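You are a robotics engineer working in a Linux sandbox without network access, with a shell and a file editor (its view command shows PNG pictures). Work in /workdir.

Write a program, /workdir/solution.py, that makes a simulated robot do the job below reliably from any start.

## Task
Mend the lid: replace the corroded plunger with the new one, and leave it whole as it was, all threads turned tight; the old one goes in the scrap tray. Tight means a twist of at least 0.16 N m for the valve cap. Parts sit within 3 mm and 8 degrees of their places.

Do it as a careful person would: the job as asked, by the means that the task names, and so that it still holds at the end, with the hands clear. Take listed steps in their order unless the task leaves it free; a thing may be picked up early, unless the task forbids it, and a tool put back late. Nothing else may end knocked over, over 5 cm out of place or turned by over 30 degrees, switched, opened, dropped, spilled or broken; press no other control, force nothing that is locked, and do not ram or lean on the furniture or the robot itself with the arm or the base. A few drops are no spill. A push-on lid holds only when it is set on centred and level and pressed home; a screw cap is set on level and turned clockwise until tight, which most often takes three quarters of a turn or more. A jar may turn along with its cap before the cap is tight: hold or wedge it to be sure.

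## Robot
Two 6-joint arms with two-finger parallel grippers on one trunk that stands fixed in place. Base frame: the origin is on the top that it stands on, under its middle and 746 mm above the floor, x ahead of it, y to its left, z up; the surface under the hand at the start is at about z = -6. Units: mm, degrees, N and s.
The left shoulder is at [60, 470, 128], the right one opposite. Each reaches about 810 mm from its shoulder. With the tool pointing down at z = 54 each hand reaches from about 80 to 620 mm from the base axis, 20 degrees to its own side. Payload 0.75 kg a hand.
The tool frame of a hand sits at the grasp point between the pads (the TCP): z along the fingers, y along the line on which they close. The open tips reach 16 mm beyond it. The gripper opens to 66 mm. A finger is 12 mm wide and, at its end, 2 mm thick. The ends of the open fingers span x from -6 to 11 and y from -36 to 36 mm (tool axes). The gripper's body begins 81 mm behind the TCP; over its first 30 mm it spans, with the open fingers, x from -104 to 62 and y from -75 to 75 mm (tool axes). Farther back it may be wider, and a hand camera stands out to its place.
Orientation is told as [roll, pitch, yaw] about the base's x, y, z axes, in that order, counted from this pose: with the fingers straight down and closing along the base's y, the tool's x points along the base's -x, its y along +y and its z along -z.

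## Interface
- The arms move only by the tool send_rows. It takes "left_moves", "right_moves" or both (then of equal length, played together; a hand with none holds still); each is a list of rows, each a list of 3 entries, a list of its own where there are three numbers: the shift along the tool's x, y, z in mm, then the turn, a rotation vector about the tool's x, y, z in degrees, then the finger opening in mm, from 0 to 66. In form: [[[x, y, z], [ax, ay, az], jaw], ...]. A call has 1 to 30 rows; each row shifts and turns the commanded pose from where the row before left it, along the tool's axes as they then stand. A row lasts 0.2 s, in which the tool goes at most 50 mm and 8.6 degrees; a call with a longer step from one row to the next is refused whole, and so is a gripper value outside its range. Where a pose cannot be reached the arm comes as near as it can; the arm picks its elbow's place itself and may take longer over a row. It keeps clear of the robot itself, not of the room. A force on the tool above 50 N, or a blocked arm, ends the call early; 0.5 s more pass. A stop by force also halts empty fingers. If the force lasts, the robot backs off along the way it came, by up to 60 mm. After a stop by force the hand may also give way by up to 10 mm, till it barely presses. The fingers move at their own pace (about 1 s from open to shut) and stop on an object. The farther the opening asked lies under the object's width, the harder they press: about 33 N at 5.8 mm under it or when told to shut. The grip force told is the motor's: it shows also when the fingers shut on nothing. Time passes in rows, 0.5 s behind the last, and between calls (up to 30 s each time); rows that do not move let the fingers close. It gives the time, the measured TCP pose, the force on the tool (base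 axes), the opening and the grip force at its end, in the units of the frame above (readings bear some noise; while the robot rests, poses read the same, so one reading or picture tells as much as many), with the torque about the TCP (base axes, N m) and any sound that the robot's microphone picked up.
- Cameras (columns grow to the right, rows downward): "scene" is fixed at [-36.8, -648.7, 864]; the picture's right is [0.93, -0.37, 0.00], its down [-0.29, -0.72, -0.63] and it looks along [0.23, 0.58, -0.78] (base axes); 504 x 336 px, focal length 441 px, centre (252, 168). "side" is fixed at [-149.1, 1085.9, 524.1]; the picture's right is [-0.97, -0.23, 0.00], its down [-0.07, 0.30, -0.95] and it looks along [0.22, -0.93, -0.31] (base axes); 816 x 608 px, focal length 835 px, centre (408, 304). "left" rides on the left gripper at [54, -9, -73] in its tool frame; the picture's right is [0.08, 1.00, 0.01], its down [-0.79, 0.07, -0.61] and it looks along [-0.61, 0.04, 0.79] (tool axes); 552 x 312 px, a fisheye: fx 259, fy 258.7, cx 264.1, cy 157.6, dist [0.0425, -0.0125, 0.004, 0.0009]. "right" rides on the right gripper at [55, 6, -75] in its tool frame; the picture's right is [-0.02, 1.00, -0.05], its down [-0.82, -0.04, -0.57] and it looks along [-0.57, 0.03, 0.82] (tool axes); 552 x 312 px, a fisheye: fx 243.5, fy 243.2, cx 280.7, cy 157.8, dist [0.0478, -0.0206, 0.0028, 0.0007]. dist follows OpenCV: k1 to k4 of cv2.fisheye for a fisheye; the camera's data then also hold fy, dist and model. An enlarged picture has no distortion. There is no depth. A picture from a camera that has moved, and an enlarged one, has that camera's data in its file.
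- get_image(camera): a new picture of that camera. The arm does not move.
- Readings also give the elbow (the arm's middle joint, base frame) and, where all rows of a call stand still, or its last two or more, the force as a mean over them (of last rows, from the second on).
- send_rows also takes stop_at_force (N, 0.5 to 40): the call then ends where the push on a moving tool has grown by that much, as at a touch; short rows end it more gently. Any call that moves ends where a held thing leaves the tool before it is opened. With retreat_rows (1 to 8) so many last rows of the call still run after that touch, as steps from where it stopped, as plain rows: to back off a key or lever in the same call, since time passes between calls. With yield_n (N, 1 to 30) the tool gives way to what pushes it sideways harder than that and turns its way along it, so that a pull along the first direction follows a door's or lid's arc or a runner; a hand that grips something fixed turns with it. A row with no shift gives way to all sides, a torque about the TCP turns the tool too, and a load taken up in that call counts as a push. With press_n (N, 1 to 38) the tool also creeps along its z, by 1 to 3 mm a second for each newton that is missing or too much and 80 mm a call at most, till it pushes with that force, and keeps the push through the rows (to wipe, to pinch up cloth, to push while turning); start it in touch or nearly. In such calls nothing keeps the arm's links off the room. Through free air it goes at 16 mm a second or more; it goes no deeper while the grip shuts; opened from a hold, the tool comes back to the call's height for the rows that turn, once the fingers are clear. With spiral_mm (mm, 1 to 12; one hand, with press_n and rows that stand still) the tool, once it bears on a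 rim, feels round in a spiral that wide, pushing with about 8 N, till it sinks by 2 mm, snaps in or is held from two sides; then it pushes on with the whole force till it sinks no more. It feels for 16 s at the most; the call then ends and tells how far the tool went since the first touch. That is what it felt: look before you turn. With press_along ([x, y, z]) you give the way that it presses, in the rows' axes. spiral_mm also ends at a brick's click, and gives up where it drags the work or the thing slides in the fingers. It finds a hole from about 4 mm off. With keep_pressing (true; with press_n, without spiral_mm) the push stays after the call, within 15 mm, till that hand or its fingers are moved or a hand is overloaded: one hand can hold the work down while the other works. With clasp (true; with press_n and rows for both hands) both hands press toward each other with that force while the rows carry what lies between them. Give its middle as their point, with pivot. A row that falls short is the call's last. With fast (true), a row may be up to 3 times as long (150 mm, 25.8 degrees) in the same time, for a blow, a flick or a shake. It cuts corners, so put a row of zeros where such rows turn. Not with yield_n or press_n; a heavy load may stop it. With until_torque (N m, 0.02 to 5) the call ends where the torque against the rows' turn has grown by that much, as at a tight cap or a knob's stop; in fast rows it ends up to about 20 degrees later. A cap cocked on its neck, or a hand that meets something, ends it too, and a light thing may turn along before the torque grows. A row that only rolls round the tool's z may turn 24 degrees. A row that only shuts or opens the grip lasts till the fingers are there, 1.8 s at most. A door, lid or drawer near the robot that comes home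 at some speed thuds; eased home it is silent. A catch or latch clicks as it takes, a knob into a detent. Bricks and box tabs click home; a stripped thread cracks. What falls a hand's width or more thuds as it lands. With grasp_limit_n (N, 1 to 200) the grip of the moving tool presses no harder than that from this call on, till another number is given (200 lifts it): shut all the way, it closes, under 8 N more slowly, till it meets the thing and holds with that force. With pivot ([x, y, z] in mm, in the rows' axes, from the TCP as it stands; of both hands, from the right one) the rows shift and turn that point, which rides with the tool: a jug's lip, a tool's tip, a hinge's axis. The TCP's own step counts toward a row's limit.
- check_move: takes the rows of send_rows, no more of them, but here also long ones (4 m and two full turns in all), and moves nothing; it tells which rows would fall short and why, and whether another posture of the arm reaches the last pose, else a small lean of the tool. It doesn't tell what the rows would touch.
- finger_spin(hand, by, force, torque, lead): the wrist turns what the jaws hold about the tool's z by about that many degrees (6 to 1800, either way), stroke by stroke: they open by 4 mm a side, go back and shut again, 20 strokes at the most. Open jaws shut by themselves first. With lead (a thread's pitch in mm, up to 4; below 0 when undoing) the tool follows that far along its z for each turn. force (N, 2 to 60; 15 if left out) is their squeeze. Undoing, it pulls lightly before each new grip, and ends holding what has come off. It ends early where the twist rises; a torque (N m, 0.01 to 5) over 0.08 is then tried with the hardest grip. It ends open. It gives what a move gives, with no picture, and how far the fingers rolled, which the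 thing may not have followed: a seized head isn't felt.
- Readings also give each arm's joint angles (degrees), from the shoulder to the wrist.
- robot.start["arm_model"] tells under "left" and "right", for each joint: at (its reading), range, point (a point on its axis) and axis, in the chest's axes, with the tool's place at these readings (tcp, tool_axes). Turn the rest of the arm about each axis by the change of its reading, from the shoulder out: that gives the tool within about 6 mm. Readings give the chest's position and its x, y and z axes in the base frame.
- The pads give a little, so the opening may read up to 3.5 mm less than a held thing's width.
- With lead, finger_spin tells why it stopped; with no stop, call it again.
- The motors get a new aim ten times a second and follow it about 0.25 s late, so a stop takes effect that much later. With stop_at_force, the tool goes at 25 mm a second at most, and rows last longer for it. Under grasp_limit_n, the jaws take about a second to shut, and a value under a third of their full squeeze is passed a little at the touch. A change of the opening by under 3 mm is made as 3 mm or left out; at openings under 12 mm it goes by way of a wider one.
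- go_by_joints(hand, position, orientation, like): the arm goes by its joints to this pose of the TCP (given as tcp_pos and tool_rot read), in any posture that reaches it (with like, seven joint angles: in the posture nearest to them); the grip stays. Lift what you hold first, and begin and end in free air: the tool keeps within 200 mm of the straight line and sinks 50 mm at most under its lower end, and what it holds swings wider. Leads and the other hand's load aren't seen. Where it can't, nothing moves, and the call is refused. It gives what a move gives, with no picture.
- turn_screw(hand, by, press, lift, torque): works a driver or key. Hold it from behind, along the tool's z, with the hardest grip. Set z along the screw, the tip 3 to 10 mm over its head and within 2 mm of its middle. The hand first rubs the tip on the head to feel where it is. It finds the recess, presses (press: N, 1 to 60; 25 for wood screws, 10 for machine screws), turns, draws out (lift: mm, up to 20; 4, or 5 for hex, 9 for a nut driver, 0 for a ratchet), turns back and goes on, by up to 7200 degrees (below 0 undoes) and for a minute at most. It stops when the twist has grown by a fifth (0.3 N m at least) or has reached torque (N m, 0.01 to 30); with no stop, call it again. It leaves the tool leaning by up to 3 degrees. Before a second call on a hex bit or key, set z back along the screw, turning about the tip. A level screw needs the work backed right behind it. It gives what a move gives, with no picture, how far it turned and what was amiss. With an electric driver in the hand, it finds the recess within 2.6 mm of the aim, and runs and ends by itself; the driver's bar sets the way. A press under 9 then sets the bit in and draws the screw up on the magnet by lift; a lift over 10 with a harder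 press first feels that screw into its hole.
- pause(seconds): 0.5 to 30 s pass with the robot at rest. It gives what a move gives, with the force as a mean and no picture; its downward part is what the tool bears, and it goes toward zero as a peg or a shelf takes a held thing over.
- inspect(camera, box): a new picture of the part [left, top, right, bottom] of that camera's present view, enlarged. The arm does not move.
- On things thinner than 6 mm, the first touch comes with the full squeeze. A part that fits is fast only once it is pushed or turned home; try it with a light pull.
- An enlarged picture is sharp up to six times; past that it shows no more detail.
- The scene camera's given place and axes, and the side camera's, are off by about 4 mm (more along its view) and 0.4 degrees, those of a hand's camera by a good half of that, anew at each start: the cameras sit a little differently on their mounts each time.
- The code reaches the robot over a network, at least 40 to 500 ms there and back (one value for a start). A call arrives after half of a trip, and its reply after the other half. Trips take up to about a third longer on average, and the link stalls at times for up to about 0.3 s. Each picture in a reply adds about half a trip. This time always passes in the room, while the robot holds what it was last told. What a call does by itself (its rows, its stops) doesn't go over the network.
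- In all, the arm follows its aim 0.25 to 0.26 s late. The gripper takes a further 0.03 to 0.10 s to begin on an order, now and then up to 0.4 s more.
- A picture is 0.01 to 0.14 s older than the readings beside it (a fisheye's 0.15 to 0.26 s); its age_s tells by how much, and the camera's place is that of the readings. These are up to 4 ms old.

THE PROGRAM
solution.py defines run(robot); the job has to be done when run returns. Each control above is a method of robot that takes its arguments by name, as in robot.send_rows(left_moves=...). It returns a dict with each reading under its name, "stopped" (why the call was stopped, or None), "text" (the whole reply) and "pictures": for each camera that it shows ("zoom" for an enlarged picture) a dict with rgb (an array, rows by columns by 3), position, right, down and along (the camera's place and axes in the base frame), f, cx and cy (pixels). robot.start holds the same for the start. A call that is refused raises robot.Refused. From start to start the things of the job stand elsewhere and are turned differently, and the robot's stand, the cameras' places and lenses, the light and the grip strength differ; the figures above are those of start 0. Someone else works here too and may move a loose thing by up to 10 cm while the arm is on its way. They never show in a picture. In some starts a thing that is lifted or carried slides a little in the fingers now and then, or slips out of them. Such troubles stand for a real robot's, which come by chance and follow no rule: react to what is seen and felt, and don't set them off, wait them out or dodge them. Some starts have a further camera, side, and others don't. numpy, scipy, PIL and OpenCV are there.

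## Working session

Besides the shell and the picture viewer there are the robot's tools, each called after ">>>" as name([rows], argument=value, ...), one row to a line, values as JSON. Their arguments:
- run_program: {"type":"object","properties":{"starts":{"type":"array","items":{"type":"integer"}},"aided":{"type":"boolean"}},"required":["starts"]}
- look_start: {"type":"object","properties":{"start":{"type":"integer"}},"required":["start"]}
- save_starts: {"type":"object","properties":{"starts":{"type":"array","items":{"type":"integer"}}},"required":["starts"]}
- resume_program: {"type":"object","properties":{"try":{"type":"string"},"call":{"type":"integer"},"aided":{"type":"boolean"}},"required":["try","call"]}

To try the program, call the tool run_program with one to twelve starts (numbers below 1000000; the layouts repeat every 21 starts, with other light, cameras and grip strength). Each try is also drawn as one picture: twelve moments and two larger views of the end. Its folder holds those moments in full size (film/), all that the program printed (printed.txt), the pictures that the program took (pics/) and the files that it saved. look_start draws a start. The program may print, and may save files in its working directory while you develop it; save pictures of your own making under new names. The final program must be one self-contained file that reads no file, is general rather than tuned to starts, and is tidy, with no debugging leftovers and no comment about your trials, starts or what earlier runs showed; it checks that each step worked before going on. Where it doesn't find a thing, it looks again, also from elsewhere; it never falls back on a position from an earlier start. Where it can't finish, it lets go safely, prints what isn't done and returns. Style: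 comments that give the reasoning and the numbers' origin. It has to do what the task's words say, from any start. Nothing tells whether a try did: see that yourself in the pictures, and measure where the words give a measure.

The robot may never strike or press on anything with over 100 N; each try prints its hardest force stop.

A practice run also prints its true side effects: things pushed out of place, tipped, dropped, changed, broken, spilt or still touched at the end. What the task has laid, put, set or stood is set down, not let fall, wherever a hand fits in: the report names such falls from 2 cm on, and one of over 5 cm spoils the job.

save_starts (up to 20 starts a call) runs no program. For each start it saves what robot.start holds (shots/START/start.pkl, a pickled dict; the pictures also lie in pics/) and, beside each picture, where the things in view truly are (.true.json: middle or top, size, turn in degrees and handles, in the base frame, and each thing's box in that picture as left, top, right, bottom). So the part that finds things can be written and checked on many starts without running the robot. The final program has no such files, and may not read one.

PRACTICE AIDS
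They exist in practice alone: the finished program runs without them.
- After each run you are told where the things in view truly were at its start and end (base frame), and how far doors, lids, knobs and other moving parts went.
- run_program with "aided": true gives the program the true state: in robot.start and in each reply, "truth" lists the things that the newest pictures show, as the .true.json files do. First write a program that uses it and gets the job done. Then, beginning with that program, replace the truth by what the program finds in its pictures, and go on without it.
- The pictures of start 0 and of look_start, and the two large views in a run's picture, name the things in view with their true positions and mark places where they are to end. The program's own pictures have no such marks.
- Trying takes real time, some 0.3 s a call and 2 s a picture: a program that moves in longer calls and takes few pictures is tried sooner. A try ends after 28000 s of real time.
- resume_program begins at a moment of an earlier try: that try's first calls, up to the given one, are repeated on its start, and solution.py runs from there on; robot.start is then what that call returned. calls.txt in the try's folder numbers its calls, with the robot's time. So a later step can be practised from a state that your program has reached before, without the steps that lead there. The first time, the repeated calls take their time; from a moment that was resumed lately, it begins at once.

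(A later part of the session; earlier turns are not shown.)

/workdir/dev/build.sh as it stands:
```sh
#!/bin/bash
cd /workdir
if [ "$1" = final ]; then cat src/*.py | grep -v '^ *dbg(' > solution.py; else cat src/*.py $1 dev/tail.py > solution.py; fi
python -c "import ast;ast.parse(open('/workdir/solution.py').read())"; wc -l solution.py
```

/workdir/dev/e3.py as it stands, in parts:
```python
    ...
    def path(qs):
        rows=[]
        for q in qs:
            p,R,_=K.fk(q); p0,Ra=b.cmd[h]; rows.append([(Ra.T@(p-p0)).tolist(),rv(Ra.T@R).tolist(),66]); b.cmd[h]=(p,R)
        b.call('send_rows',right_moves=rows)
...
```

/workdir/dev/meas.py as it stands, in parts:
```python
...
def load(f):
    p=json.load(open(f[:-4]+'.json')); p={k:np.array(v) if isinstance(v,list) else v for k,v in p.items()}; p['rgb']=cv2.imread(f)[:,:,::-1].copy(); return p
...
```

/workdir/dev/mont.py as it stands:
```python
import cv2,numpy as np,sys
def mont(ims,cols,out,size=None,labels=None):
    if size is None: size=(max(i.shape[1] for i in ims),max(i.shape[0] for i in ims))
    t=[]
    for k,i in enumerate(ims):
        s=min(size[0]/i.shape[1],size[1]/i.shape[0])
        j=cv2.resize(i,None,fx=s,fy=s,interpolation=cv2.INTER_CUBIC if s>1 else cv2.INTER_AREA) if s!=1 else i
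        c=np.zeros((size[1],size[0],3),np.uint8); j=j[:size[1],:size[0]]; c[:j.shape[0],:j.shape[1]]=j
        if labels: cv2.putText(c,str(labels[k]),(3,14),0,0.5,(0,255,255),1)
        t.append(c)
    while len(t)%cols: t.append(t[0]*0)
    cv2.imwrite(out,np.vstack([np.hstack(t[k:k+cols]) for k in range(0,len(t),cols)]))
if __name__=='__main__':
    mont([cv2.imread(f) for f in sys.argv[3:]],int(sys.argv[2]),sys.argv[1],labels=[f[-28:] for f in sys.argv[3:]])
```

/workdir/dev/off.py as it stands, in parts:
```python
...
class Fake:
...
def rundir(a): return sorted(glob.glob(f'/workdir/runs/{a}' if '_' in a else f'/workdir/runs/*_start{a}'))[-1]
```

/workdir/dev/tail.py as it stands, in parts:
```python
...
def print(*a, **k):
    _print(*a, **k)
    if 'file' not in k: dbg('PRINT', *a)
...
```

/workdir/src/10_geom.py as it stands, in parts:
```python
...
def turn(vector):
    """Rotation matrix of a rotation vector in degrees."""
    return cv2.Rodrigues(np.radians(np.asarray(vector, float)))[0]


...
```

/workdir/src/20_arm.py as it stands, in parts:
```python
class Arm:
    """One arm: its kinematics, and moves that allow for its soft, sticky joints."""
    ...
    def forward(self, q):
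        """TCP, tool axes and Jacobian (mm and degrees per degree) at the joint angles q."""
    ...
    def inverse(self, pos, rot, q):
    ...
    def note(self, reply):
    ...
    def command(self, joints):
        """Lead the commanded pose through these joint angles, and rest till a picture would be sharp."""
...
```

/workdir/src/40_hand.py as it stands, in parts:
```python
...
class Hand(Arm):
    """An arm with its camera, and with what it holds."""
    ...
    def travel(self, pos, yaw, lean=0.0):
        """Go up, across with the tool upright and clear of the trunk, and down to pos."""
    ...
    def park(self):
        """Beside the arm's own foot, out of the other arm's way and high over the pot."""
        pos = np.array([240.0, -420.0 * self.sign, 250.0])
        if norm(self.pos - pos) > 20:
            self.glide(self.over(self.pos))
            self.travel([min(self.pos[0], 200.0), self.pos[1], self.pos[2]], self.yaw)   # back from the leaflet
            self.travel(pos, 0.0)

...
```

```bash
cd /workdir && cat dev/calls.py dev/show.py dev/off.py; python dev/calls.py 2 420-460
```

```text
import pickle,sys,glob,numpy as np
np.set_printoptions(precision=1,suppress=True)
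a=sys.argv[1]; d=sorted(glob.glob(f'/workdir/runs/{a}' if '_' in a else f'/workdir/runs/*_start{a}'))[-1]
L=pickle.load(open(d+'/calls.pkl','rb'))
for r in sys.argv[2:]:
  lo,hi=map(int,r.split('-'))
  for i in range(lo,hi+1):
    n,k,o=L[i-1]
    if n!='send_rows': continue
    h='left' if 'left_moves' in k else 'right'; m=k[h+'_moves']
    print(i,o['time'],h[0],len(m),np.sum([x[0] for x in m],0),np.sum([x[1] for x in m],0),round(m[-1][2]),'|',np.array(o[h+'_tcp_pos']),np.array(o[h+'_tool_rot']),'F',np.array(o[h+'_contact_force']),o[h+'_moment'][2],'w',o[h+'_gripper_width'],o[h+'_grasp_force'],o['stopped'] or '')
# show.py start:sel[,sel] ...   sel = tag or call number
exec(open('/workdir/dev/off.py').read())
I=[];L=[]
for a in sys.argv[1:]:
    k,sel=a.split(':'); sel=sel.split(',')
    for n,tag,v,P,T in pics(rundir(k)):
        if tag in sel or str(n) in sel or sel==['']: I.append(draw(v,*([] if 'raw' in sel else P))); L.append(f'{k} {n} {tag}')
c=min(len(I),int(np.ceil((len(I)*2)**.5))); w=min(480,1600//c); mont(I,c,'/workdir/dev/a.png',size=(w,w),labels=L); print(len(I))
import sys,pickle,glob,os; sys.path.insert(0,'/workdir/dev')
from mont import mont
for f in sorted(glob.glob('/workdir/src/*.py')): exec(compile(open(f).read(),f,'exec'))
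from scipy.optimize import least_squares
np.set_printoptions(precision=2,suppress=True,linewidth=220)
def loadlog(d):
    L=[l[:3] for l in pickle.load(open(d+'/log.pkl','rb'))]
    for n,k,o in L:
        for p in (o.get('pictures') or {}).values():
            if p['rgb'].ndim<3: p['rgb']=cv2.imdecode(p['rgb'],1)
    return L
def draw(v,*poses,mask=False):
    im=v.rgb[:,:,::-1].copy()
    if mask: im[v.clear==0]=im[v.clear==0]//2+np.array([60,0,0],np.uint8)
    for p,c in zip(poses,[(0,255,0),(255,0,255),(0,255,255),(255,255,0)]*9):
        if p is None: continue
        for u in v.project(p if isinstance(p,np.ndarray) else p.outline(v)[0]):
            if abs(u).max()<1e4: cv2.circle(im,tuple(np.round(u*4).astype(int).tolist()),3,c,-1,cv2.LINE_AA,2)
    return im
def rd(o,h): return np.array(o[h+'_tcp_pos']),Rotation.from_euler('xyz',o[h+'_tool_rot'],degrees=True).as_matrix()@TOOL_DOWN
class Fake:
    def __init__(s,st): s.start=st
def dataset(d):
    """views of a logged run: list of dict(cam,kind,view,truth,hand state)"""
    L=loadlog(d); f=Fake(L[0][2]); H={h:Hand(f,h) for h in('left','right')}; T={t['name']:t for t in L[0][2].get('truth') or []}; out=[]
    for h in H:
        for n,k,o in L[::-1]:
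            if n=='inspect' and k['camera']==h:
                sn=H[h].snap; H[h].snap=lambda *a,o=o:o['pictures']['zoom']; H[h].find_eye(); H[h].snap=sn; break
    for i,(n,k,o) in enumerate(L[1:],1):
        T={**T,**{t['name']:t for t in o.get('truth') or []}}
        for h in H:
            if h+'_tcp_pos' in o: H[h].note(o)
        if n in('get_image','inspect'):
            c=k['camera']; p=o['pictures'][c if n=='get_image' else 'zoom']
            out.append(dict(i=i,cam=c,zoom=n=='inspect',pic=p,v=H[c].view_of(p) if c in H else View(p),T=T,w=H[c].width if c in H else 0,q=H[c].q if c in H else 0))
    return H,out

RUNS=[1,2,3,4,5,6,7,8,9,10,12,17]
import time
def dbg(*a,**k): pass
def pics(d):
    out=[]
    for n,tag,rgb,clear,eye,axes,focal,centre,bend,poses,T in pickle.load(open(d+'/pics.pkl','rb')):
        v=View(dict(rgb=cv2.imdecode(rgb,1),f=focal[0],fy=focal[1],cx=centre[0]+.5,cy=centre[1]+.5,dist=bend,model='fisheye' if bend is not None else ''),eye,axes); v.clear=cv2.imdecode(clear,0)
        out.append((n,tag,v,[p and Pose(Shape(*p[:3]),*p[3:]) for p in poses],T))
    return out
def rundir(a): return sorted(glob.glob(f'/workdir/runs/{a}' if '_' in a else f'/workdir/runs/*_start{a}'))[-1]
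420 664.4 r 2 [-5.1  1.6 -5.9] [ 1.   0.2 -0.7] 0 | [165.3  48.2  88.2] [ -0.5   2.3 160.2] F [ 2.1  8.6 -0.5] 0.0 w 27.0 31.8 
421 665.5 r 2 [2.3 0.2 1.2] [-0.1 -0.3  0.5] 0 | [164.4  48.2  86. ] [ -0.5   2.  160.2] F [ 2.5 13.1  0.6] -0.04 w 27.0 32.3 
422 666.7 r 2 [ 1.4  1.1 -0.3] [-0.3  0.4  0. ] 0 | [164.9  46.4  83. ] [ -0.2   2.3 160.2] F [ 2.3 14.  -1.3] -0.01 w 27.0 32.3 
423 667.8 r 2 [-1.2 -3.2 -5.4] [ 0.7 -0.4  0.1] 0 | [164.1  47.   86.3] [ -0.2   2.1 160.2] F [-0.9 -0.5 -4.8] -0.02 w 27.0 31.7 
424 668.9 r 2 [4.1 1.4 8.2] [-0.7  0.4  0.3] 0 | [166.3  47.5  86.6] [ -0.5   2.4 160.1] F [ 0.4  3.  -1.6] 0.03 w 27.0 32.2 
427 671.6 r 4 [-7.3  2.5 12.7] [-0.7 -0.2 -0.7] 0 | [166.3  48.3  82.6] [ -0.9   2.3 160.1] F [1.4 0.3 2.4] 0.13 w 27.0 32.4 
428 673.0 r 3 [-0.6  0.6 -6.8] [ 0.7 -0.1 -0.1] 0 | [164.9  45.7  76.8] [ -0.4   2.3 160.2] F [ 2.5 11.8 -1.2] -0.04 w 27.0 32.2 
429 674.1 r 2 [ 2.5 -2.2  3.7] [-0.5 -0.   0.4] 0 | [164.8  45.6  78.3] [ -0.3   2.3 160.2] F [ -2.  -11.   -1.7] 0.03 w 27.0 32.6 
430 675.2 r 2 [ 0.  -0.7  0.2] [ 0.  0. -0.] 0 | [164.8  45.6  78.3] [ -0.3   2.3 160.2] F [ -1.5 -10.   -1.4] -0.02 w 27.0 31.8 
431 676.3 r 2 [-0.2 -1.3 -0.7] [ 0.1 -0.   0. ] 0 | [165.1  48.1  81.9] [ -0.6   2.2 160.2] F [ -3.2 -14.6  -2.3] -0.01 w 27.0 32.5 
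432 677.7 r 3 [ 0.8  1.6 -5. ] [0.6 0.  0.1] 0 | [165.1  48.6  78.3] [ -0.7   2.2 160.2] F [ 2.7 13.9 -0.4] 0.0 w 27.0 32.0 
433 678.8 r 2 [3.  1.4 0.1] [-0.5  0.   0.3] 0 | [164.7  46.7  78.5] [ -0.2   2.3 160.2] F [ 0.7  9.2 -2.3] 0.07 w 27.0 32.2 
434 679.9 r 2 [ 0.4 -1.2 -0.1] [ 0.4 -0.1  0.1] 0 | [164.9  47.1  78.5] [ -0.3   2.2 160.2] F [ 0.9  8.1 -1.5] 0.04 w 27.0 32.0 
435 681.2 r 3 [-2.5  1.6 11.9] [-1.   0.3 -0.2] 0 | [165.7  47.8  76.2] [ -0.7   2.3 160.1] F [1.1 3.7 1.3] 0.11 w 27.0 31.8 
436 682.6 r 3 [-3.2 -0.5 -8.1] [ 1.1 -0.3 -0.4] 0 | [164.4  47.7  75.8] [ -0.5   2.1 160. ] F [ 1.   5.6 -1.3] 0.05 w 27.0 31.9 
437 684.1 r 4 [3.1 0.2 7. ] [-0.5  0.2  0.2] 0 | [165.2  47.7  75.8] [ -0.5   2.2 160. ] F [-0.2 -1.  -0.8] -0.01 w 27.0 32.0 
438 685.8 r 5 [-0.3 -1.6 -4.7] [ 0.3 -0.2  0.3] 0 | [164.9  46.8  75.3] [ -0.2   2.3 160. ] F [-1.3 -9.8 -4.2] -0.01 w 27.0 31.9 
439 687.3 r 4 [  0.2  -0.5 -12.6] [ 0.6 -0.1 -0.2] 0 | [165.2  46.4  78.8] [  0.    2.3 160. ] F [ 1.1 -0.1 -6. ] -0.01 w 27.0 31.3 
440 688.5 r 2 [ 0.5 -0.4 -6.3] [ 0.3 -0.  -0.1] 0 | [165.   46.8  83.3] [  0.1   2.4 160. ] F [-0.1  1.8 -6.3] -0.02 w 27.0 32.2 
441 689.6 r 2 [2.7 1.4 1.5] [ 0.  -0.1  0.2] 0 | [165.3  48.2  87.7] [ -0.9   2.1 159.9] F [ 2.3 16.7  0.1] -0.14 w 27.0 32.0 
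442 690.7 r 2 [-1.4  1.5  9.6] [-1.3  0.5 -0.5] 0 | [165.7  46.8  87.9] [ -0.6   2.3 160.1] F [-1.6 -4.5 -0.7] -0.08 w 27.0 32.8 
443 691.9 r 2 [-1.2 -1.5  0.1] [ 0.2 -0.3  0.2] 0 | [165.7  46.8  87.9] [ -0.6   2.3 160.1] F [-1.6 -7.2 -1.9] -0.01 w 27.0 31.6 
444 693.0 r 2 [-0.3 -0.1  1.4] [-0.1 -0.   0. ] 0 | [165.9  48.   87.9] [ -0.9   2.2 160.1] F [ 0.4 -2.9  0.3] 0.01 w 26.8 32.0 
445 694.1 r 2 [0.4 2.2 2.8] [-0.7  0.2 -0. ] 0 | [164.8  46.1  86.1] [ -0.2   2.2 160.1] F [-1.7 -7.4  0.5] -0.03 w 26.8 31.9 
448 696.8 r 4 [0.3 0.1 8.5] [ 0.1  0.1 -0.1] 0 | [165.2  47.5  79.3] [ -0.6   2.1 160.2] F [-0.7 -3.5  0.7] -0.02 w 26.8 32.0 
449 697.9 r 2 [ 0.3 -1.5 -3.7] [0.2 0.1 0.1] 0 | [165.4  46.   78.8] [  0.    2.3 160.2] F [ -3.8 -14.1  -2.5] -0.07 w 26.8 32.2 
450 699.0 r 2 [-0.1  0.4 -7.1] [ 0.9 -0.2  0.1] 0 | [165.7  47.5  77.8] [ -0.5   2.3 160.2] F [ 3.8 15.7 -1. ] 0.0 w 26.8 31.9 
451 700.2 r 2 [-0.3 -0.  -2.4] [-0.  -0.1 -0. ] 0 | [165.4  46.7  77.6] [ -0.2   2.3 160.2] F [ 2.7  6.1 -3.2] 0.03 w 26.8 32.3 
452 701.3 r 2 [ 0.1 -0.7 -1. ] [ 0.3  0.  -0. ] 0 | [165.2  45.7  77.7] [  0.    2.4 160.2] F [ 0.1 -1.2 -4.9] -0.01 w 26.8 31.8 
453 702.4 r 2 [-0.7 -2.  -1.9] [ 0.5 -0.2  0. ] 0 | [165.2  47.5  78.4] [ -0.6   2.2 160.2] F [ 0.7  4.  -4.5] -0.05 w 26.8 32.3 
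454 703.5 r 2 [0.6 1.9 5. ] [-1.   0.3 -0. ] 0 | [165.   46.1  79.3] [  0.    2.2 160.2] F [-1.8 -3.5 -3.5] -0.05 w 26.8 31.5 
455 704.6 r 2 [ 0.6  0.9 -0.9] [0.3 0.1 0.1] 0 | [165.   46.7  79.3] [ -0.3   2.2 160.2] F [ 1.9  8.4 -0.7] -0.08 w 26.8 32.3 
456 706.0 r 3 [-0.3  0.9 12. ] [-1.   0.2  0. ] 0 | [165.8  47.8  76.6] [ -0.7   2.3 160.2] F [1.1 5.1 1.8] 0.01 w 26.8 32.2 
457 707.3 r 3 [-3.2 -0.5 -8.1] [ 1.1 -0.3 -0.3] 0 | [165.9  47.6  75.4] [ -0.8   2.3 160.2] F [ 3.2 13.5  0.1] 0.1 w 26.8 31.8 
458 708.6 r 3 [-0.   0.1  2. ] [-0. -0. -0.] 0 | [165.8  46.9  75.1] [ -0.5   2.3 160.2] F [ 0.4  2.2 -2.4] 0.12 w 26.8 32.5 
459 710.2 r 4 [-0.1  1.2 11.9] [-1.1  0.2 -0. ] 0 | [165.9  47.9  74. ] [ -0.8   2.2 160.2] F [ 0.3 -0.3  1.3] 0.12 w 26.8 32.0 
460 711.9 r 5 [ 3.3 -3.1 -9. ] [ 1.1 -0.2  0.2] 0 | [165.7  47.8  74. ] [ -0.7   2.2 160.2] F [-1.6 -5.3 -2.8] -0.02 w 26.8 32.2 
```

```bash
cd /workdir && cat > dev/joints.py <<'EOF'
exec(open('/workdir/dev/off.py').read())
def jointlog(d):
    k=d.split('start')[-1]
    st=pickle.load(open(f'/workdir/shots/{k}/start.pkl','rb')) if not os.path.exists(d+'/start.pkl') else pickle.load(open(d+'/start.pkl','rb'))
    A={h:Arm(Fake(st),h) for h in('left','right')}
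    out=[]
    for i,(n,k,o) in enumerate(pickle.load(open(d+'/calls.pkl','rb')),1):
        if n!='send_rows': continue
        h='left' if 'left_moves' in k else 'right'; a=A[h]; q0=a.q; c0=a.inverse(*a.aim,a.q)
        a.note(o); cs=[]
        for s,t,j in k[h+'_moves']:
            a.aim=(a.aim[0]+a.aim[1]@s,a.aim[1]@turn(t)); cs.append(a.inverse(*a.aim,cs[-1] if cs else c0))
        st_=bool(o['stopped'] or 'now the measured one' in o['text'] or 'out of reach' in o['text'])
        if st_: a.aim=(a.pos,a.rot_read)
        out.append(dict(i=i,h=h,q0=q0,c0=c0,q=a.q,c=cs[-1],cs=cs,pos=a.pos,st=st_,o=o,k=k))
    return out
if __name__=='__main__':
    J=jointlog(rundir(sys.argv[1])); lo,hi=map(int,sys.argv[2].split('-'))
    np.set_printoptions(formatter={'float':lambda x:'%5.2f'%x})
    for r in J:
        if lo<=r['i']<=hi: print(r['i'],len(r['cs']),'dc',(r['c']-r['c0'])[:5],'dq',(r['q']-r['q0'])[:5],'lag',(r['c']-r['q'])[:5])
    print(r['q'])
EOF
ls shots | head -30 | tr '\n' ' '; python dev/joints.py 2 420-460
```

```text
0 1 10 1008 1009 1010 1011 1012 1013 1014 1015 11 12 13 14 15 16 17 18 2 21 22 23 24 29 3 30 33 4 42 420 2 dc [ 0.74 -1.15  0.94 -0.39 -0.68] dq [ 0.17  0.02 -0.07 -0.37 -0.30] lag [ 0.24 -0.99  0.91  0.60 -0.89]
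421 2 dc [-0.35 -0.06  0.31  0.27 -0.22] dq [-0.02 -0.01  0.43  0.30 -0.47] lag [-0.10 -1.05  0.79  0.58 -0.63]
422 2 dc [ 0.00 -0.06  0.05 -0.35  0.34] dq [ 0.00 -0.01  0.60 -0.25 -0.24] lag [-0.10 -1.10  0.25  0.48 -0.05]
423 2 dc [-0.00 -0.06 -0.93  0.25  0.20] dq [ 0.02 -0.04 -0.57  0.20  0.58] lag [-0.13 -1.12 -0.12  0.53 -0.44]
424 2 dc [-0.31  0.48  0.71 -0.32 -0.42] dq [-0.09  0.00 -0.05 -0.35 -0.20] lag [-0.35 -0.64  0.65  0.56 -0.66]
427 4 dc [ 0.67  0.75  1.16  0.29 -1.26] dq [ 0.00 -0.01  0.79  0.03 -1.19] lag [ 0.32  0.12  1.02  0.82 -0.73]
428 3 dc [ 0.10 -0.94  0.37 -0.00 -0.08] dq [ 0.07 -0.03  1.18  0.08 -0.65] lag [ 0.36 -0.79  0.20  0.74 -0.17]
429 2 dc [-0.35  1.02 -1.12  0.11  0.61] dq [ 0.00 -0.01 -0.28  0.02  0.38] lag [ 0.00  0.24 -0.64  0.83  0.06]
430 2 dc [-0.00  0.18 -0.28 -0.05  0.09] dq [ 0.00  0.00  0.00  0.00  0.00] lag [ 0.00  0.42 -0.92  0.78  0.16]
431 2 dc [ 0.00  0.18 -0.47 -0.00  0.16] dq [-0.00  0.20 -1.05  0.06  0.54] lag [ 0.00  0.40 -0.33  0.73 -0.23]
432 3 dc [ 0.00 -1.09  0.98 -0.11 -0.50] dq [ 0.02  0.18  0.38 -0.02 -0.66] lag [-0.01 -0.86  0.27  0.64 -0.07]
433 2 dc [-0.32 -0.05  0.08  0.05  0.45] dq [ 0.01 -0.05  0.05 -0.02  0.51] lag [-0.34 -0.86  0.30  0.71 -0.13]
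434 2 dc [-0.06 -0.06  0.09  0.00 -0.41] dq [-0.04  0.01 -0.01  0.08 -0.11] lag [-0.35 -0.93  0.40  0.62 -0.44]
435 3 dc [ 0.30  1.13  0.31 -0.11 -0.38] dq [-0.01 -0.02  0.48 -0.17 -0.84] lag [-0.05  0.22  0.24  0.69  0.02]
436 3 dc [ 0.31 -1.00  0.23  0.11 -0.31] dq [ 0.05  0.08 -0.06  0.23  0.16] lag [ 0.21 -0.85  0.53  0.56 -0.45]
437 4 dc [-0.32  0.62  0.23 -0.11 -0.31] dq [-0.05  0.05 -0.09 -0.10  0.05] lag [-0.05 -0.28  0.84  0.55 -0.81]
438 5 dc [-0.04 -0.07 -0.79  0.15  0.57] dq [ 0.03  0.06 -0.00 -0.05  0.26] lag [-0.12 -0.41  0.06  0.75 -0.51]
439 4 dc [ 0.03 -0.91 -0.81 -0.04  1.11] dq [-0.05 -0.06 -0.57  0.04  0.83] lag [-0.04 -1.26 -0.18  0.67 -0.22]
440 2 dc [-0.04 -0.42 -0.48 -0.00  0.58] dq [ 0.06  0.01 -0.89 -0.08  0.99] lag [-0.14 -1.69  0.23  0.75 -0.63]
441 2 dc [-0.32 -0.43  1.04  0.11 -0.68] dq [-0.05 -0.69  0.37  0.13 -0.72] lag [-0.40 -1.43  0.90  0.72 -0.59]
442 2 dc [ 0.26  1.23 -0.33 -0.27  0.47] dq [-0.02 -0.05  0.06 -0.15  0.32] lag [-0.13 -0.14  0.52  0.60 -0.44]
443 2 dc [-0.00  0.19 -0.31  0.26 -0.14] dq [ 0.00  0.00  0.00  0.00  0.00] lag [-0.13  0.05  0.20  0.86 -0.58]
444 2 dc [ 0.00  0.19 -0.06  0.06 -0.00] dq [-0.02  0.03 -0.06  0.05 -0.29] lag [-0.11  0.20  0.20  0.87 -0.29]
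445 2 dc [ 0.00  0.16  0.25 -0.05  0.28] dq [ 0.04  0.15  0.09  0.12  0.46] lag [-0.15  0.22  0.37  0.70 -0.47]
448 4 dc [-0.02  0.27  1.16 -0.11 -1.49] dq [-0.03  0.26  0.85  0.03 -1.53] lag [-0.14  0.23  0.68  0.57 -0.43]
449 2 dc [-0.00  0.02 -0.75 -0.12  0.54] dq [-0.01  0.20 -0.25 -0.10  0.68] lag [-0.12  0.04  0.18  0.55 -0.58]
450 2 dc [ 0.00 -1.19  0.75  0.10 -0.54] dq [ 0.03 -0.01  0.20 -0.09 -0.69] lag [-0.15 -1.14  0.73  0.73 -0.42]
451 2 dc [-0.00 -0.06 -0.36  0.11  0.44] dq [-0.00  0.05 -0.06  0.05  0.30] lag [-0.15 -1.25  0.43  0.79 -0.29]
452 2 dc [ 0.00 -0.11  0.00 -0.05 -0.17] dq [ 0.03 -0.07  0.11 -0.07  0.18] lag [-0.18 -1.30  0.32  0.81 -0.63]
453 2 dc [-0.00 -0.02 -0.32  0.11 -0.20] dq [-0.00 -0.13  0.09  0.10 -0.59] lag [-0.17 -1.19 -0.08  0.81 -0.25]
454 2 dc [ 0.00  0.59 -0.08 -0.13  0.50] dq [-0.04  0.12 -0.39  0.10  0.86] lag [-0.13 -0.72  0.23  0.58 -0.60]
455 2 dc [ 0.00 -0.54  0.78 -0.12 -0.57] dq [ 0.03 -0.11  0.19 -0.05 -0.38] lag [-0.16 -1.16  0.82  0.51 -0.80]
456 3 dc [ 0.04  1.21  0.17 -0.07 -0.32] dq [-0.00  0.09  0.37 -0.17 -0.84] lag [-0.12 -0.03  0.62  0.61 -0.28]
457 3 dc [ 0.31 -1.00  0.23  0.11 -0.32] dq [-0.01 -0.07  0.36 -0.02 -0.39] lag [ 0.20 -0.96  0.49  0.74 -0.21]
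458 3 dc [-0.00  0.08  0.23  0.00 -0.31] dq [-0.02  0.09 -0.10  0.05  0.31] lag [ 0.22 -0.96  0.82  0.69 -0.83]
459 4 dc [-0.00  1.17  0.23  0.00 -0.31] dq [-0.01  0.03  0.17  0.05 -0.50] lag [ 0.23  0.18  0.88  0.64 -0.64]
460 5 dc [-0.38 -0.76 -0.41 -0.01  0.03] dq [ 0.01  0.05 -0.09  0.02  0.14] lag [-0.16 -0.63  0.56  0.61 -0.75]
[18.05 -33.13 115.42 -2.58 97.04 18.50]
```

```bash
cd /workdir && cat > dev/j2.py <<'EOF'
__name__='x'
exec(open('/workdir/dev/joints.py').read())
J=jointlog(rundir(sys.argv[1])); lo,hi=map(int,sys.argv[2].split('-'))
st=pickle.load(open(f'/workdir/shots/{sys.argv[1]}/start.pkl','rb')); A={h:Arm(Fake(st),h) for h in('left','right')}
np.set_printoptions(formatter={'float':lambda x:'%6.2f'%x})
for r in J:
    if lo<=r['i']<=hi:
        h=r['h']; o=r['o']; qr=np.array(o[h+'_joint angles'])[Arm.JOINTS]
        Jm=A[h].forward(r['q'])[2]; tau=np.degrees(Jm[:3]).T@np.array(o[h+'_contact_force'])/1000+Jm[3:].T@np.array(o[h+'_moment'])
        s=[0,1,2,4]
        print(r['i'],'c',r['c'][s],'qr',qr[s],'q-qr',(r['q']-qr)[s],'lag',(r['c']-qr)[s],'tau',-tau[s])
EOF
python dev/j2.py 2 420-460
```

```text
420 c [ 79.63  36.86  60.82  81.22] qr [ 79.40  37.80  60.00  82.10] q-qr [ -0.01   0.06  -0.08   0.01] lag [  0.23  -0.94   0.82  -0.88] tau [  0.18   0.02   1.90   1.69]
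421 c [ 79.28  36.80  61.14  81.01] qr [ 79.40  37.80  60.40  81.60] q-qr [ -0.02   0.05  -0.05   0.04] lag [ -0.12  -1.00   0.74  -0.59] tau [ -0.03   0.81   3.34   2.59]
422 c [ 79.28  36.74  61.19  81.34] qr [ 79.40  37.80  61.00  81.40] q-qr [ -0.02   0.04  -0.06  -0.00] lag [ -0.12  -1.06   0.19  -0.06] tau [ -0.27  -0.08   3.06   2.80]
423 c [ 79.28  36.68  60.26  81.54] qr [ 79.40  37.80  60.30  82.00] q-qr [  0.00   0.00   0.07  -0.03] lag [ -0.12  -1.12  -0.04  -0.46] tau [ -0.39  -2.61  -1.63  -0.18]
424 c [ 78.96  37.16  60.97  81.12] qr [ 79.30  37.80  60.30  81.80] q-qr [  0.01   0.00   0.02  -0.02] lag [ -0.34  -0.64   0.67  -0.68] tau [ -0.14  -0.70   0.28   0.62]
427 c [ 79.64  37.92  62.13  79.85] qr [ 79.30  37.80  61.10  80.60] q-qr [  0.01  -0.01   0.01  -0.01] lag [  0.34   0.12   1.03  -0.75] tau [  0.56   1.18   0.74   0.00]
428 c [ 79.74  36.97  62.50  79.77] qr [ 79.40  37.80  62.20  79.90] q-qr [ -0.02  -0.04   0.09   0.03] lag [  0.34  -0.83   0.30  -0.13] tau [  0.09  -0.07   2.62   2.34]
429 c [ 79.39  37.99  61.38  80.38] qr [ 79.40  37.80  61.90  80.40] q-qr [ -0.02  -0.05   0.12  -0.08] lag [ -0.01   0.19  -0.52  -0.02] tau [  0.09  -1.42  -3.27  -2.20]
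430 c [ 79.39  38.17  61.10  80.47] qr [ 79.40  37.80  61.90  80.40] q-qr [ -0.02  -0.05   0.12  -0.08] lag [ -0.01   0.37  -0.80   0.07] tau [  0.30  -1.25  -2.95  -2.03]
431 c [ 79.39  38.36  60.63  80.63] qr [ 79.40  37.90  61.00  80.80] q-qr [ -0.02   0.05  -0.04   0.06] lag [ -0.01   0.46  -0.37  -0.17] tau [ -0.11  -1.81  -4.27  -2.90]
432 c [ 79.39  37.26  61.61  80.13] qr [ 79.40  38.10  61.40  80.20] q-qr [ -0.00   0.03  -0.05   0.00] lag [ -0.01  -0.84   0.21  -0.07] tau [ -0.06   0.40   3.32   2.74]
433 c [ 79.07  37.22  61.69  80.58] qr [ 79.40  38.10  61.40  80.70] q-qr [  0.01  -0.02  -0.01   0.01] lag [ -0.33  -0.88   0.29  -0.12] tau [ -0.67  -0.71   1.66   1.89]
434 c [ 79.01  37.16  61.78  80.17] qr [ 79.40  38.10  61.40  80.60] q-qr [ -0.04  -0.01  -0.02   0.00] lag [ -0.39  -0.94   0.38  -0.43] tau [ -0.43  -0.50   1.47   1.51]
435 c [ 79.31  38.29  62.09  79.79] qr [ 79.40  38.10  61.80  79.80] q-qr [ -0.04  -0.03   0.06  -0.03] lag [ -0.09   0.19   0.29  -0.01] tau [  0.07   0.74   1.21   0.63]
436 c [ 79.62  37.29  62.32  79.47] qr [ 79.40  38.20  61.70  80.00] q-qr [  0.01  -0.06   0.10  -0.08] lag [  0.22  -0.91   0.62  -0.53] tau [ -0.12  -0.28   1.16   1.25]
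437 c [ 79.30  37.91  62.55  79.16] qr [ 79.40  38.20  61.70  79.90] q-qr [ -0.04  -0.01   0.01   0.07] lag [ -0.10  -0.29   0.85  -0.74] tau [  0.01  -0.46  -0.47  -0.18]
438 c [ 79.27  37.84  61.76  79.73] qr [ 79.40  38.20  61.80  80.20] q-qr [ -0.01   0.05  -0.09   0.03] lag [ -0.13  -0.36  -0.04  -0.47] tau [  0.37  -2.63  -3.62  -1.87]
439 c [ 79.30  36.93  60.95  80.84] qr [ 79.40  38.20  61.20  81.00] q-qr [ -0.06  -0.01  -0.07   0.06] lag [ -0.10  -1.27  -0.25  -0.16] tau [  0.59  -3.03  -1.62   0.15]
440 c [ 79.26  36.52  60.47  81.43] qr [ 79.40  38.20  60.30  82.00] q-qr [ -0.00   0.00  -0.06   0.06] lag [ -0.14  -1.68   0.17  -0.57] tau [ -0.22  -3.18  -1.37   0.43]
441 c [ 78.95  36.09  61.52  80.75] qr [ 79.40  37.50  60.70  81.30] q-qr [ -0.06   0.02  -0.09   0.04] lag [ -0.45  -1.41   0.82  -0.55] tau [ -0.43   0.65   4.02   3.27]
442 c [ 79.20  37.32  61.19  81.22] qr [ 79.40  37.50  60.70  81.70] q-qr [ -0.07  -0.03  -0.03  -0.05] lag [ -0.20  -0.18   0.49  -0.48] tau [ -0.27  -0.48  -1.27  -0.86]
443 c [ 79.20  37.51  60.87  81.08] qr [ 79.40  37.50  60.70  81.70] q-qr [ -0.07  -0.03  -0.03  -0.05] lag [ -0.20   0.01   0.17  -0.62] tau [ -0.05  -1.41  -2.46  -1.58]
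444 c [ 79.20  37.70  60.81  81.08] qr [ 79.30  37.50  60.70  81.30] q-qr [  0.01  -0.00  -0.09   0.07] lag [ -0.10   0.20   0.11  -0.22] tau [  0.50  -0.02  -0.65  -0.62]
445 c [ 79.20  37.86  61.07  81.36] qr [ 79.30  37.60  60.70  81.90] q-qr [  0.05   0.04  -0.00  -0.07] lag [ -0.10   0.26   0.37  -0.54] tau [ -0.07   0.07  -1.57  -1.39]
448 c [ 79.18  38.13  62.23  79.87] qr [ 79.30  37.90  61.60  80.30] q-qr [  0.02   0.00  -0.05   0.00] lag [ -0.12   0.23   0.63  -0.43] tau [  0.03   0.33  -0.55  -0.58]
449 c [ 79.18  38.14  61.48  80.40] qr [ 79.30  38.10  61.30  81.00] q-qr [  0.01  -0.00  -0.00  -0.02] lag [ -0.12   0.04   0.18  -0.60] tau [ -0.40  -2.00  -4.32  -2.87]
450 c [ 79.18  36.95  62.23  79.87] qr [ 79.30  38.10  61.50  80.30] q-qr [  0.04  -0.01   0.00  -0.01] lag [ -0.12  -1.15   0.73  -0.43] tau [  0.30   0.23   3.68   3.17]
451 c [ 79.18  36.89  61.87  80.30] qr [ 79.40  38.10  61.50  80.50] q-qr [ -0.07   0.05  -0.05   0.09] lag [ -0.22  -1.21   0.37  -0.20] tau [  0.72  -1.26   0.77   1.39]
452 c [ 79.18  36.78  61.88  80.14] qr [ 79.40  38.10  61.50  80.80] q-qr [ -0.04  -0.02   0.05  -0.03] lag [ -0.22  -1.32   0.38  -0.66] tau [  0.19  -2.55  -1.64  -0.14]
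453 c [ 79.18  36.76  61.56  79.94] qr [ 79.40  38.00  61.50  80.30] q-qr [ -0.04  -0.05   0.14  -0.12] lag [ -0.22  -1.24   0.06  -0.36] tau [ -0.01  -2.21  -0.36   0.77]
454 c [ 79.18  37.35  61.48  80.44] qr [ 79.40  38.00  61.40  81.00] q-qr [ -0.08   0.07  -0.15   0.04] lag [ -0.22  -0.65   0.08  -0.56] tau [ -0.51  -2.01  -1.95  -0.73]
455 c [ 79.18  36.81  62.26  79.86] qr [ 79.40  38.00  61.40  80.70] q-qr [ -0.05  -0.04   0.04  -0.04] lag [ -0.22  -1.19   0.86  -0.84] tau [  0.18  -0.07   1.81   1.59]
456 c [ 79.22  38.02  62.43  79.54] qr [ 79.30  38.00  61.90  79.80] q-qr [  0.04   0.05  -0.09   0.03] lag [ -0.08   0.02   0.53  -0.26] tau [  0.02   1.10   1.73   0.93]
457 c [ 79.54  37.02  62.66  79.23] qr [ 79.30  38.00  62.10  79.50] q-qr [  0.04  -0.02   0.07  -0.06] lag [  0.24  -0.98   0.56  -0.27] tau [  0.12   0.70   3.45   2.69]
458 c [ 79.53  37.11  62.89  78.91] qr [ 79.30  38.00  62.20  79.70] q-qr [  0.01   0.07  -0.13   0.05] lag [  0.23  -0.89   0.69  -0.79] tau [ -0.15  -1.06  -0.05   0.54]
459 c [ 79.53  38.27  63.12  78.60] qr [ 79.30  38.10  62.30  79.20] q-qr [  0.00  -0.00  -0.06   0.04] lag [  0.23   0.17   0.82  -0.60] tau [  0.07   0.68   0.33  -0.03]
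460 c [ 79.16  37.51  62.71  78.63] qr [ 79.30  38.10  62.20  79.30] q-qr [  0.02   0.05  -0.05   0.08] lag [ -0.14  -0.59   0.51  -0.67] tau [ -0.25  -1.68  -2.12  -1.00]
```

```bash
cd /workdir && cat > dev/j3.py <<'EOF'
__name__='x'
exec(open('/workdir/dev/joints.py').read())
J=jointlog(rundir(sys.argv[1]))
st=pickle.load(open(f'/workdir/shots/{sys.argv[1].split("start")[-1]}/start.pkl','rb')); A={h:Arm(Fake(st),h) for h in('left','right')}
W=1600; im=np.full((900,W,3),255,np.uint8); N=J[-1]['i']
for r in J:
    h=r['h']; o=r['o']; qr=np.array(o[h+'_joint angles'])[Arm.JOINTS]
    Jm=A[h].forward(r['q'])[2]; tau=-(np.degrees(Jm[:3]).T@np.array(o[h+'_contact_force'])/1000+Jm[3:].T@np.array(o[h+'_moment']))
    x=int(r['i']*(W-20)/N)+10; c=((0,0,255) if h=='right' else (255,0,0)) if o[h+'_grasp_force']>10 else ((0,160,255) if h=='right' else (0,160,0))
    lag=r['c']-qr
    for k,(v,s) in enumerate([(tau[4],15),(lag[0],60),(lag[1],30),(lag[2],40),(lag[4],50),(qr[5],.4)]):
        cv2.circle(im,(x,int(75+150*k-np.clip(v*s,-72,72))),2,c,-1)
for k,n in enumerate(['tau5 +-5','lag1 +-1.25','lag2 +-2.5','lag3 +-1.9','lag5 +-1.5','q6']):
    cv2.line(im,(0,75+150*k),(W,75+150*k),(200,200,200)); cv2.line(im,(0,150*k),(W,150*k),(0,0,0)); cv2.putText(im,n,(5,15+150*k),0,.5,(0,0,0))
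for i in range(0,N,50): cv2.putText(im,str(i),(int(i*(W-20)/N)+10,895),0,.4,(0,0,0))
cv2.imwrite('/workdir/dev/a.png',im)
EOF
python dev/j3.py 2
```

```text
(no output)
```

View /workdir/dev/a.png

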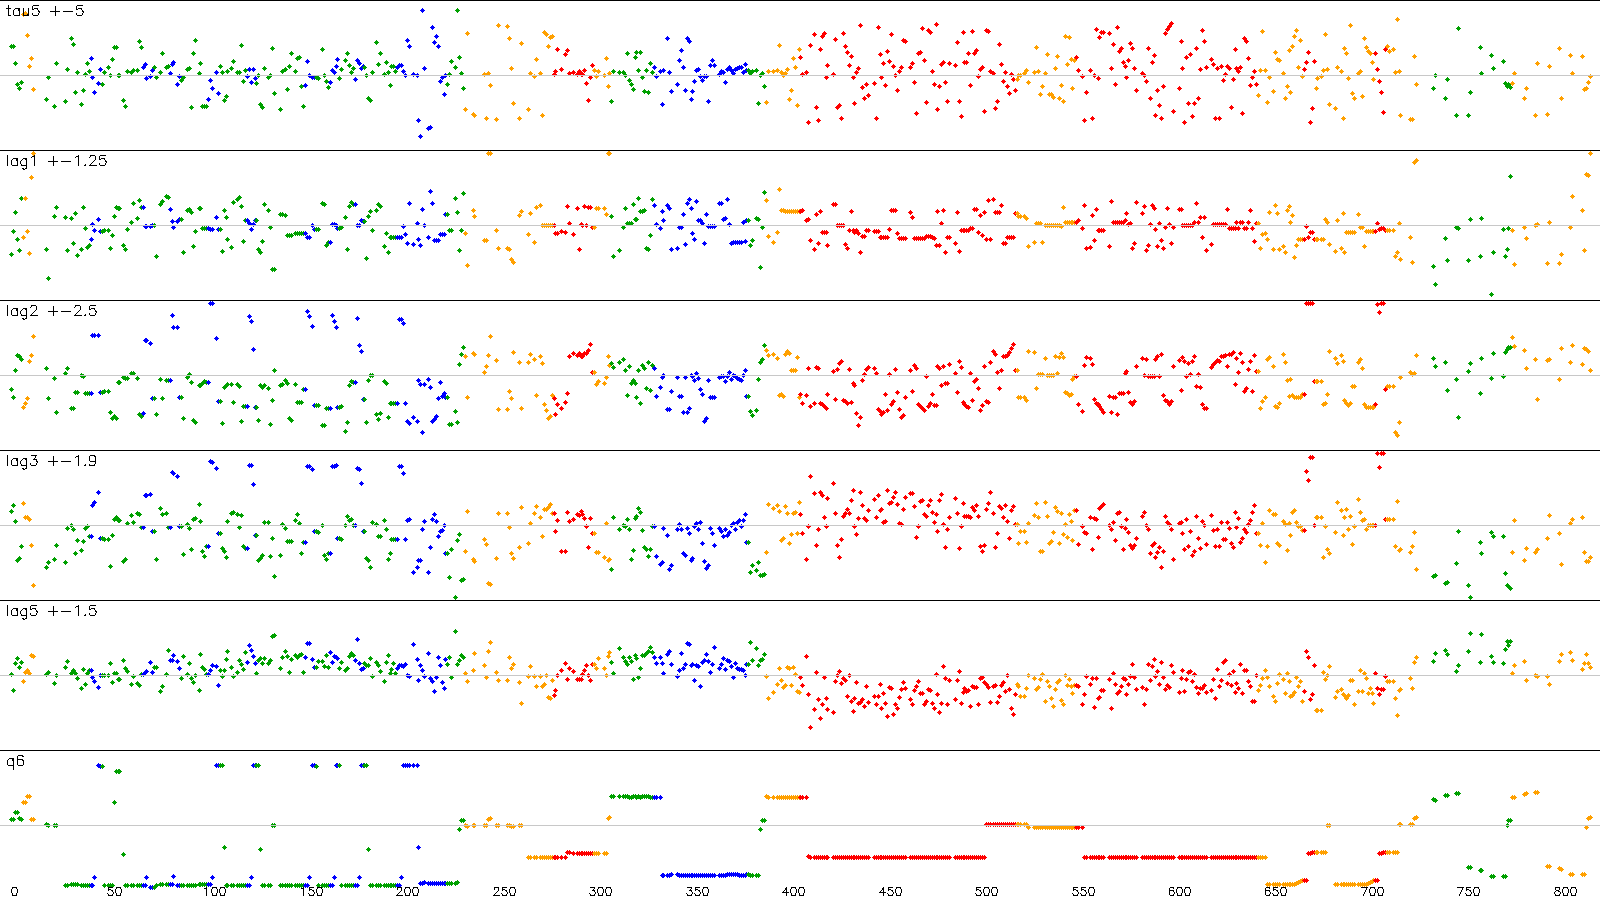

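```bash
cd /workdir && cat > dev/e14.py <<'EOF'
def run(robot):
    L=Hand(robot,'left'); a=Hand(robot,'right'); L.park()
    a.travel([165,46,130],160)
    f=open('exp.txt','w')
    c=a.inverse(*a.aim,a.q)
    def rec(tag):
        o=robot.log[-1][2]; qr=np.array(o['right_joint angles'])[Arm.JOINTS]
        p=robot.pause(seconds=1); q2=np.array(p['right_joint angles'])[Arm.JOINTS]
        print(tag,'lag',' '.join('%5.2f'%x for x in c-qr),'| q',' '.join('%5.1f'%x for x in qr),'| later',' '.join('%4.1f'%x for x in q2-qr),a.pos,a.force,file=f)
    for j in (4,2,1,0):
        for s in [1]*10+[-1]*10:
            c=c.copy(); c[j]+=s*(0.15 if j!=1 else 0.2); a.command([c]); rec('J%d %+d'%(j+1,s))
EOF
dev/build.sh dev/e14.py
```

```text
1524 solution.py
```

>>> run_program(starts=[2])

```text
start 2: the program ran to its end; ended at 243 s after 169 calls; force stops 0; side effects: none; picture: runs/021_start2/film.png
truly, at the start (base frame, mm): aluminium cooker lid middle [190.0, 63.0, 14.0], turned -97.0 degrees; vent weight middle [195.0, 99.0, 30.0], turned -97.0 degrees; new plunger middle [223.0, 215.0, 7.0], turned -101.0 degrees; valve cap middle [186.0, 26.0, 37.0], turned 116.0 degrees; scrap top [67.0, -163.0, -3.0], turned -103.0 degrees; lid leaflet middle [438.0, 39.0, 135.0], turned -110.0 degrees; scrap tray middle [67.0, -163.0, 4.0], turned -103.0 degrees; lidless cooker pot middle [376.0, -412.0, 77.0], turned -80.0 degrees
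truly, at the end (base frame, mm): aluminium cooker lid middle [190.0, 63.0, 14.0], turned -97.0 degrees; vent weight middle [195.0, 99.0, 30.0], turned -97.0 degrees; new plunger middle [223.0, 215.0, 7.0], turned -101.0 degrees; valve cap middle [186.0, 26.0, 37.0], turned 116.0 degrees; scrap top [67.0, -163.0, -3.0], turned -103.0 degrees; scrap tray middle [67.0, -163.0, 4.0], turned -103.0 degrees; lid leaflet middle [438.0, 39.0, 135.0], turned -110.0 degrees
```

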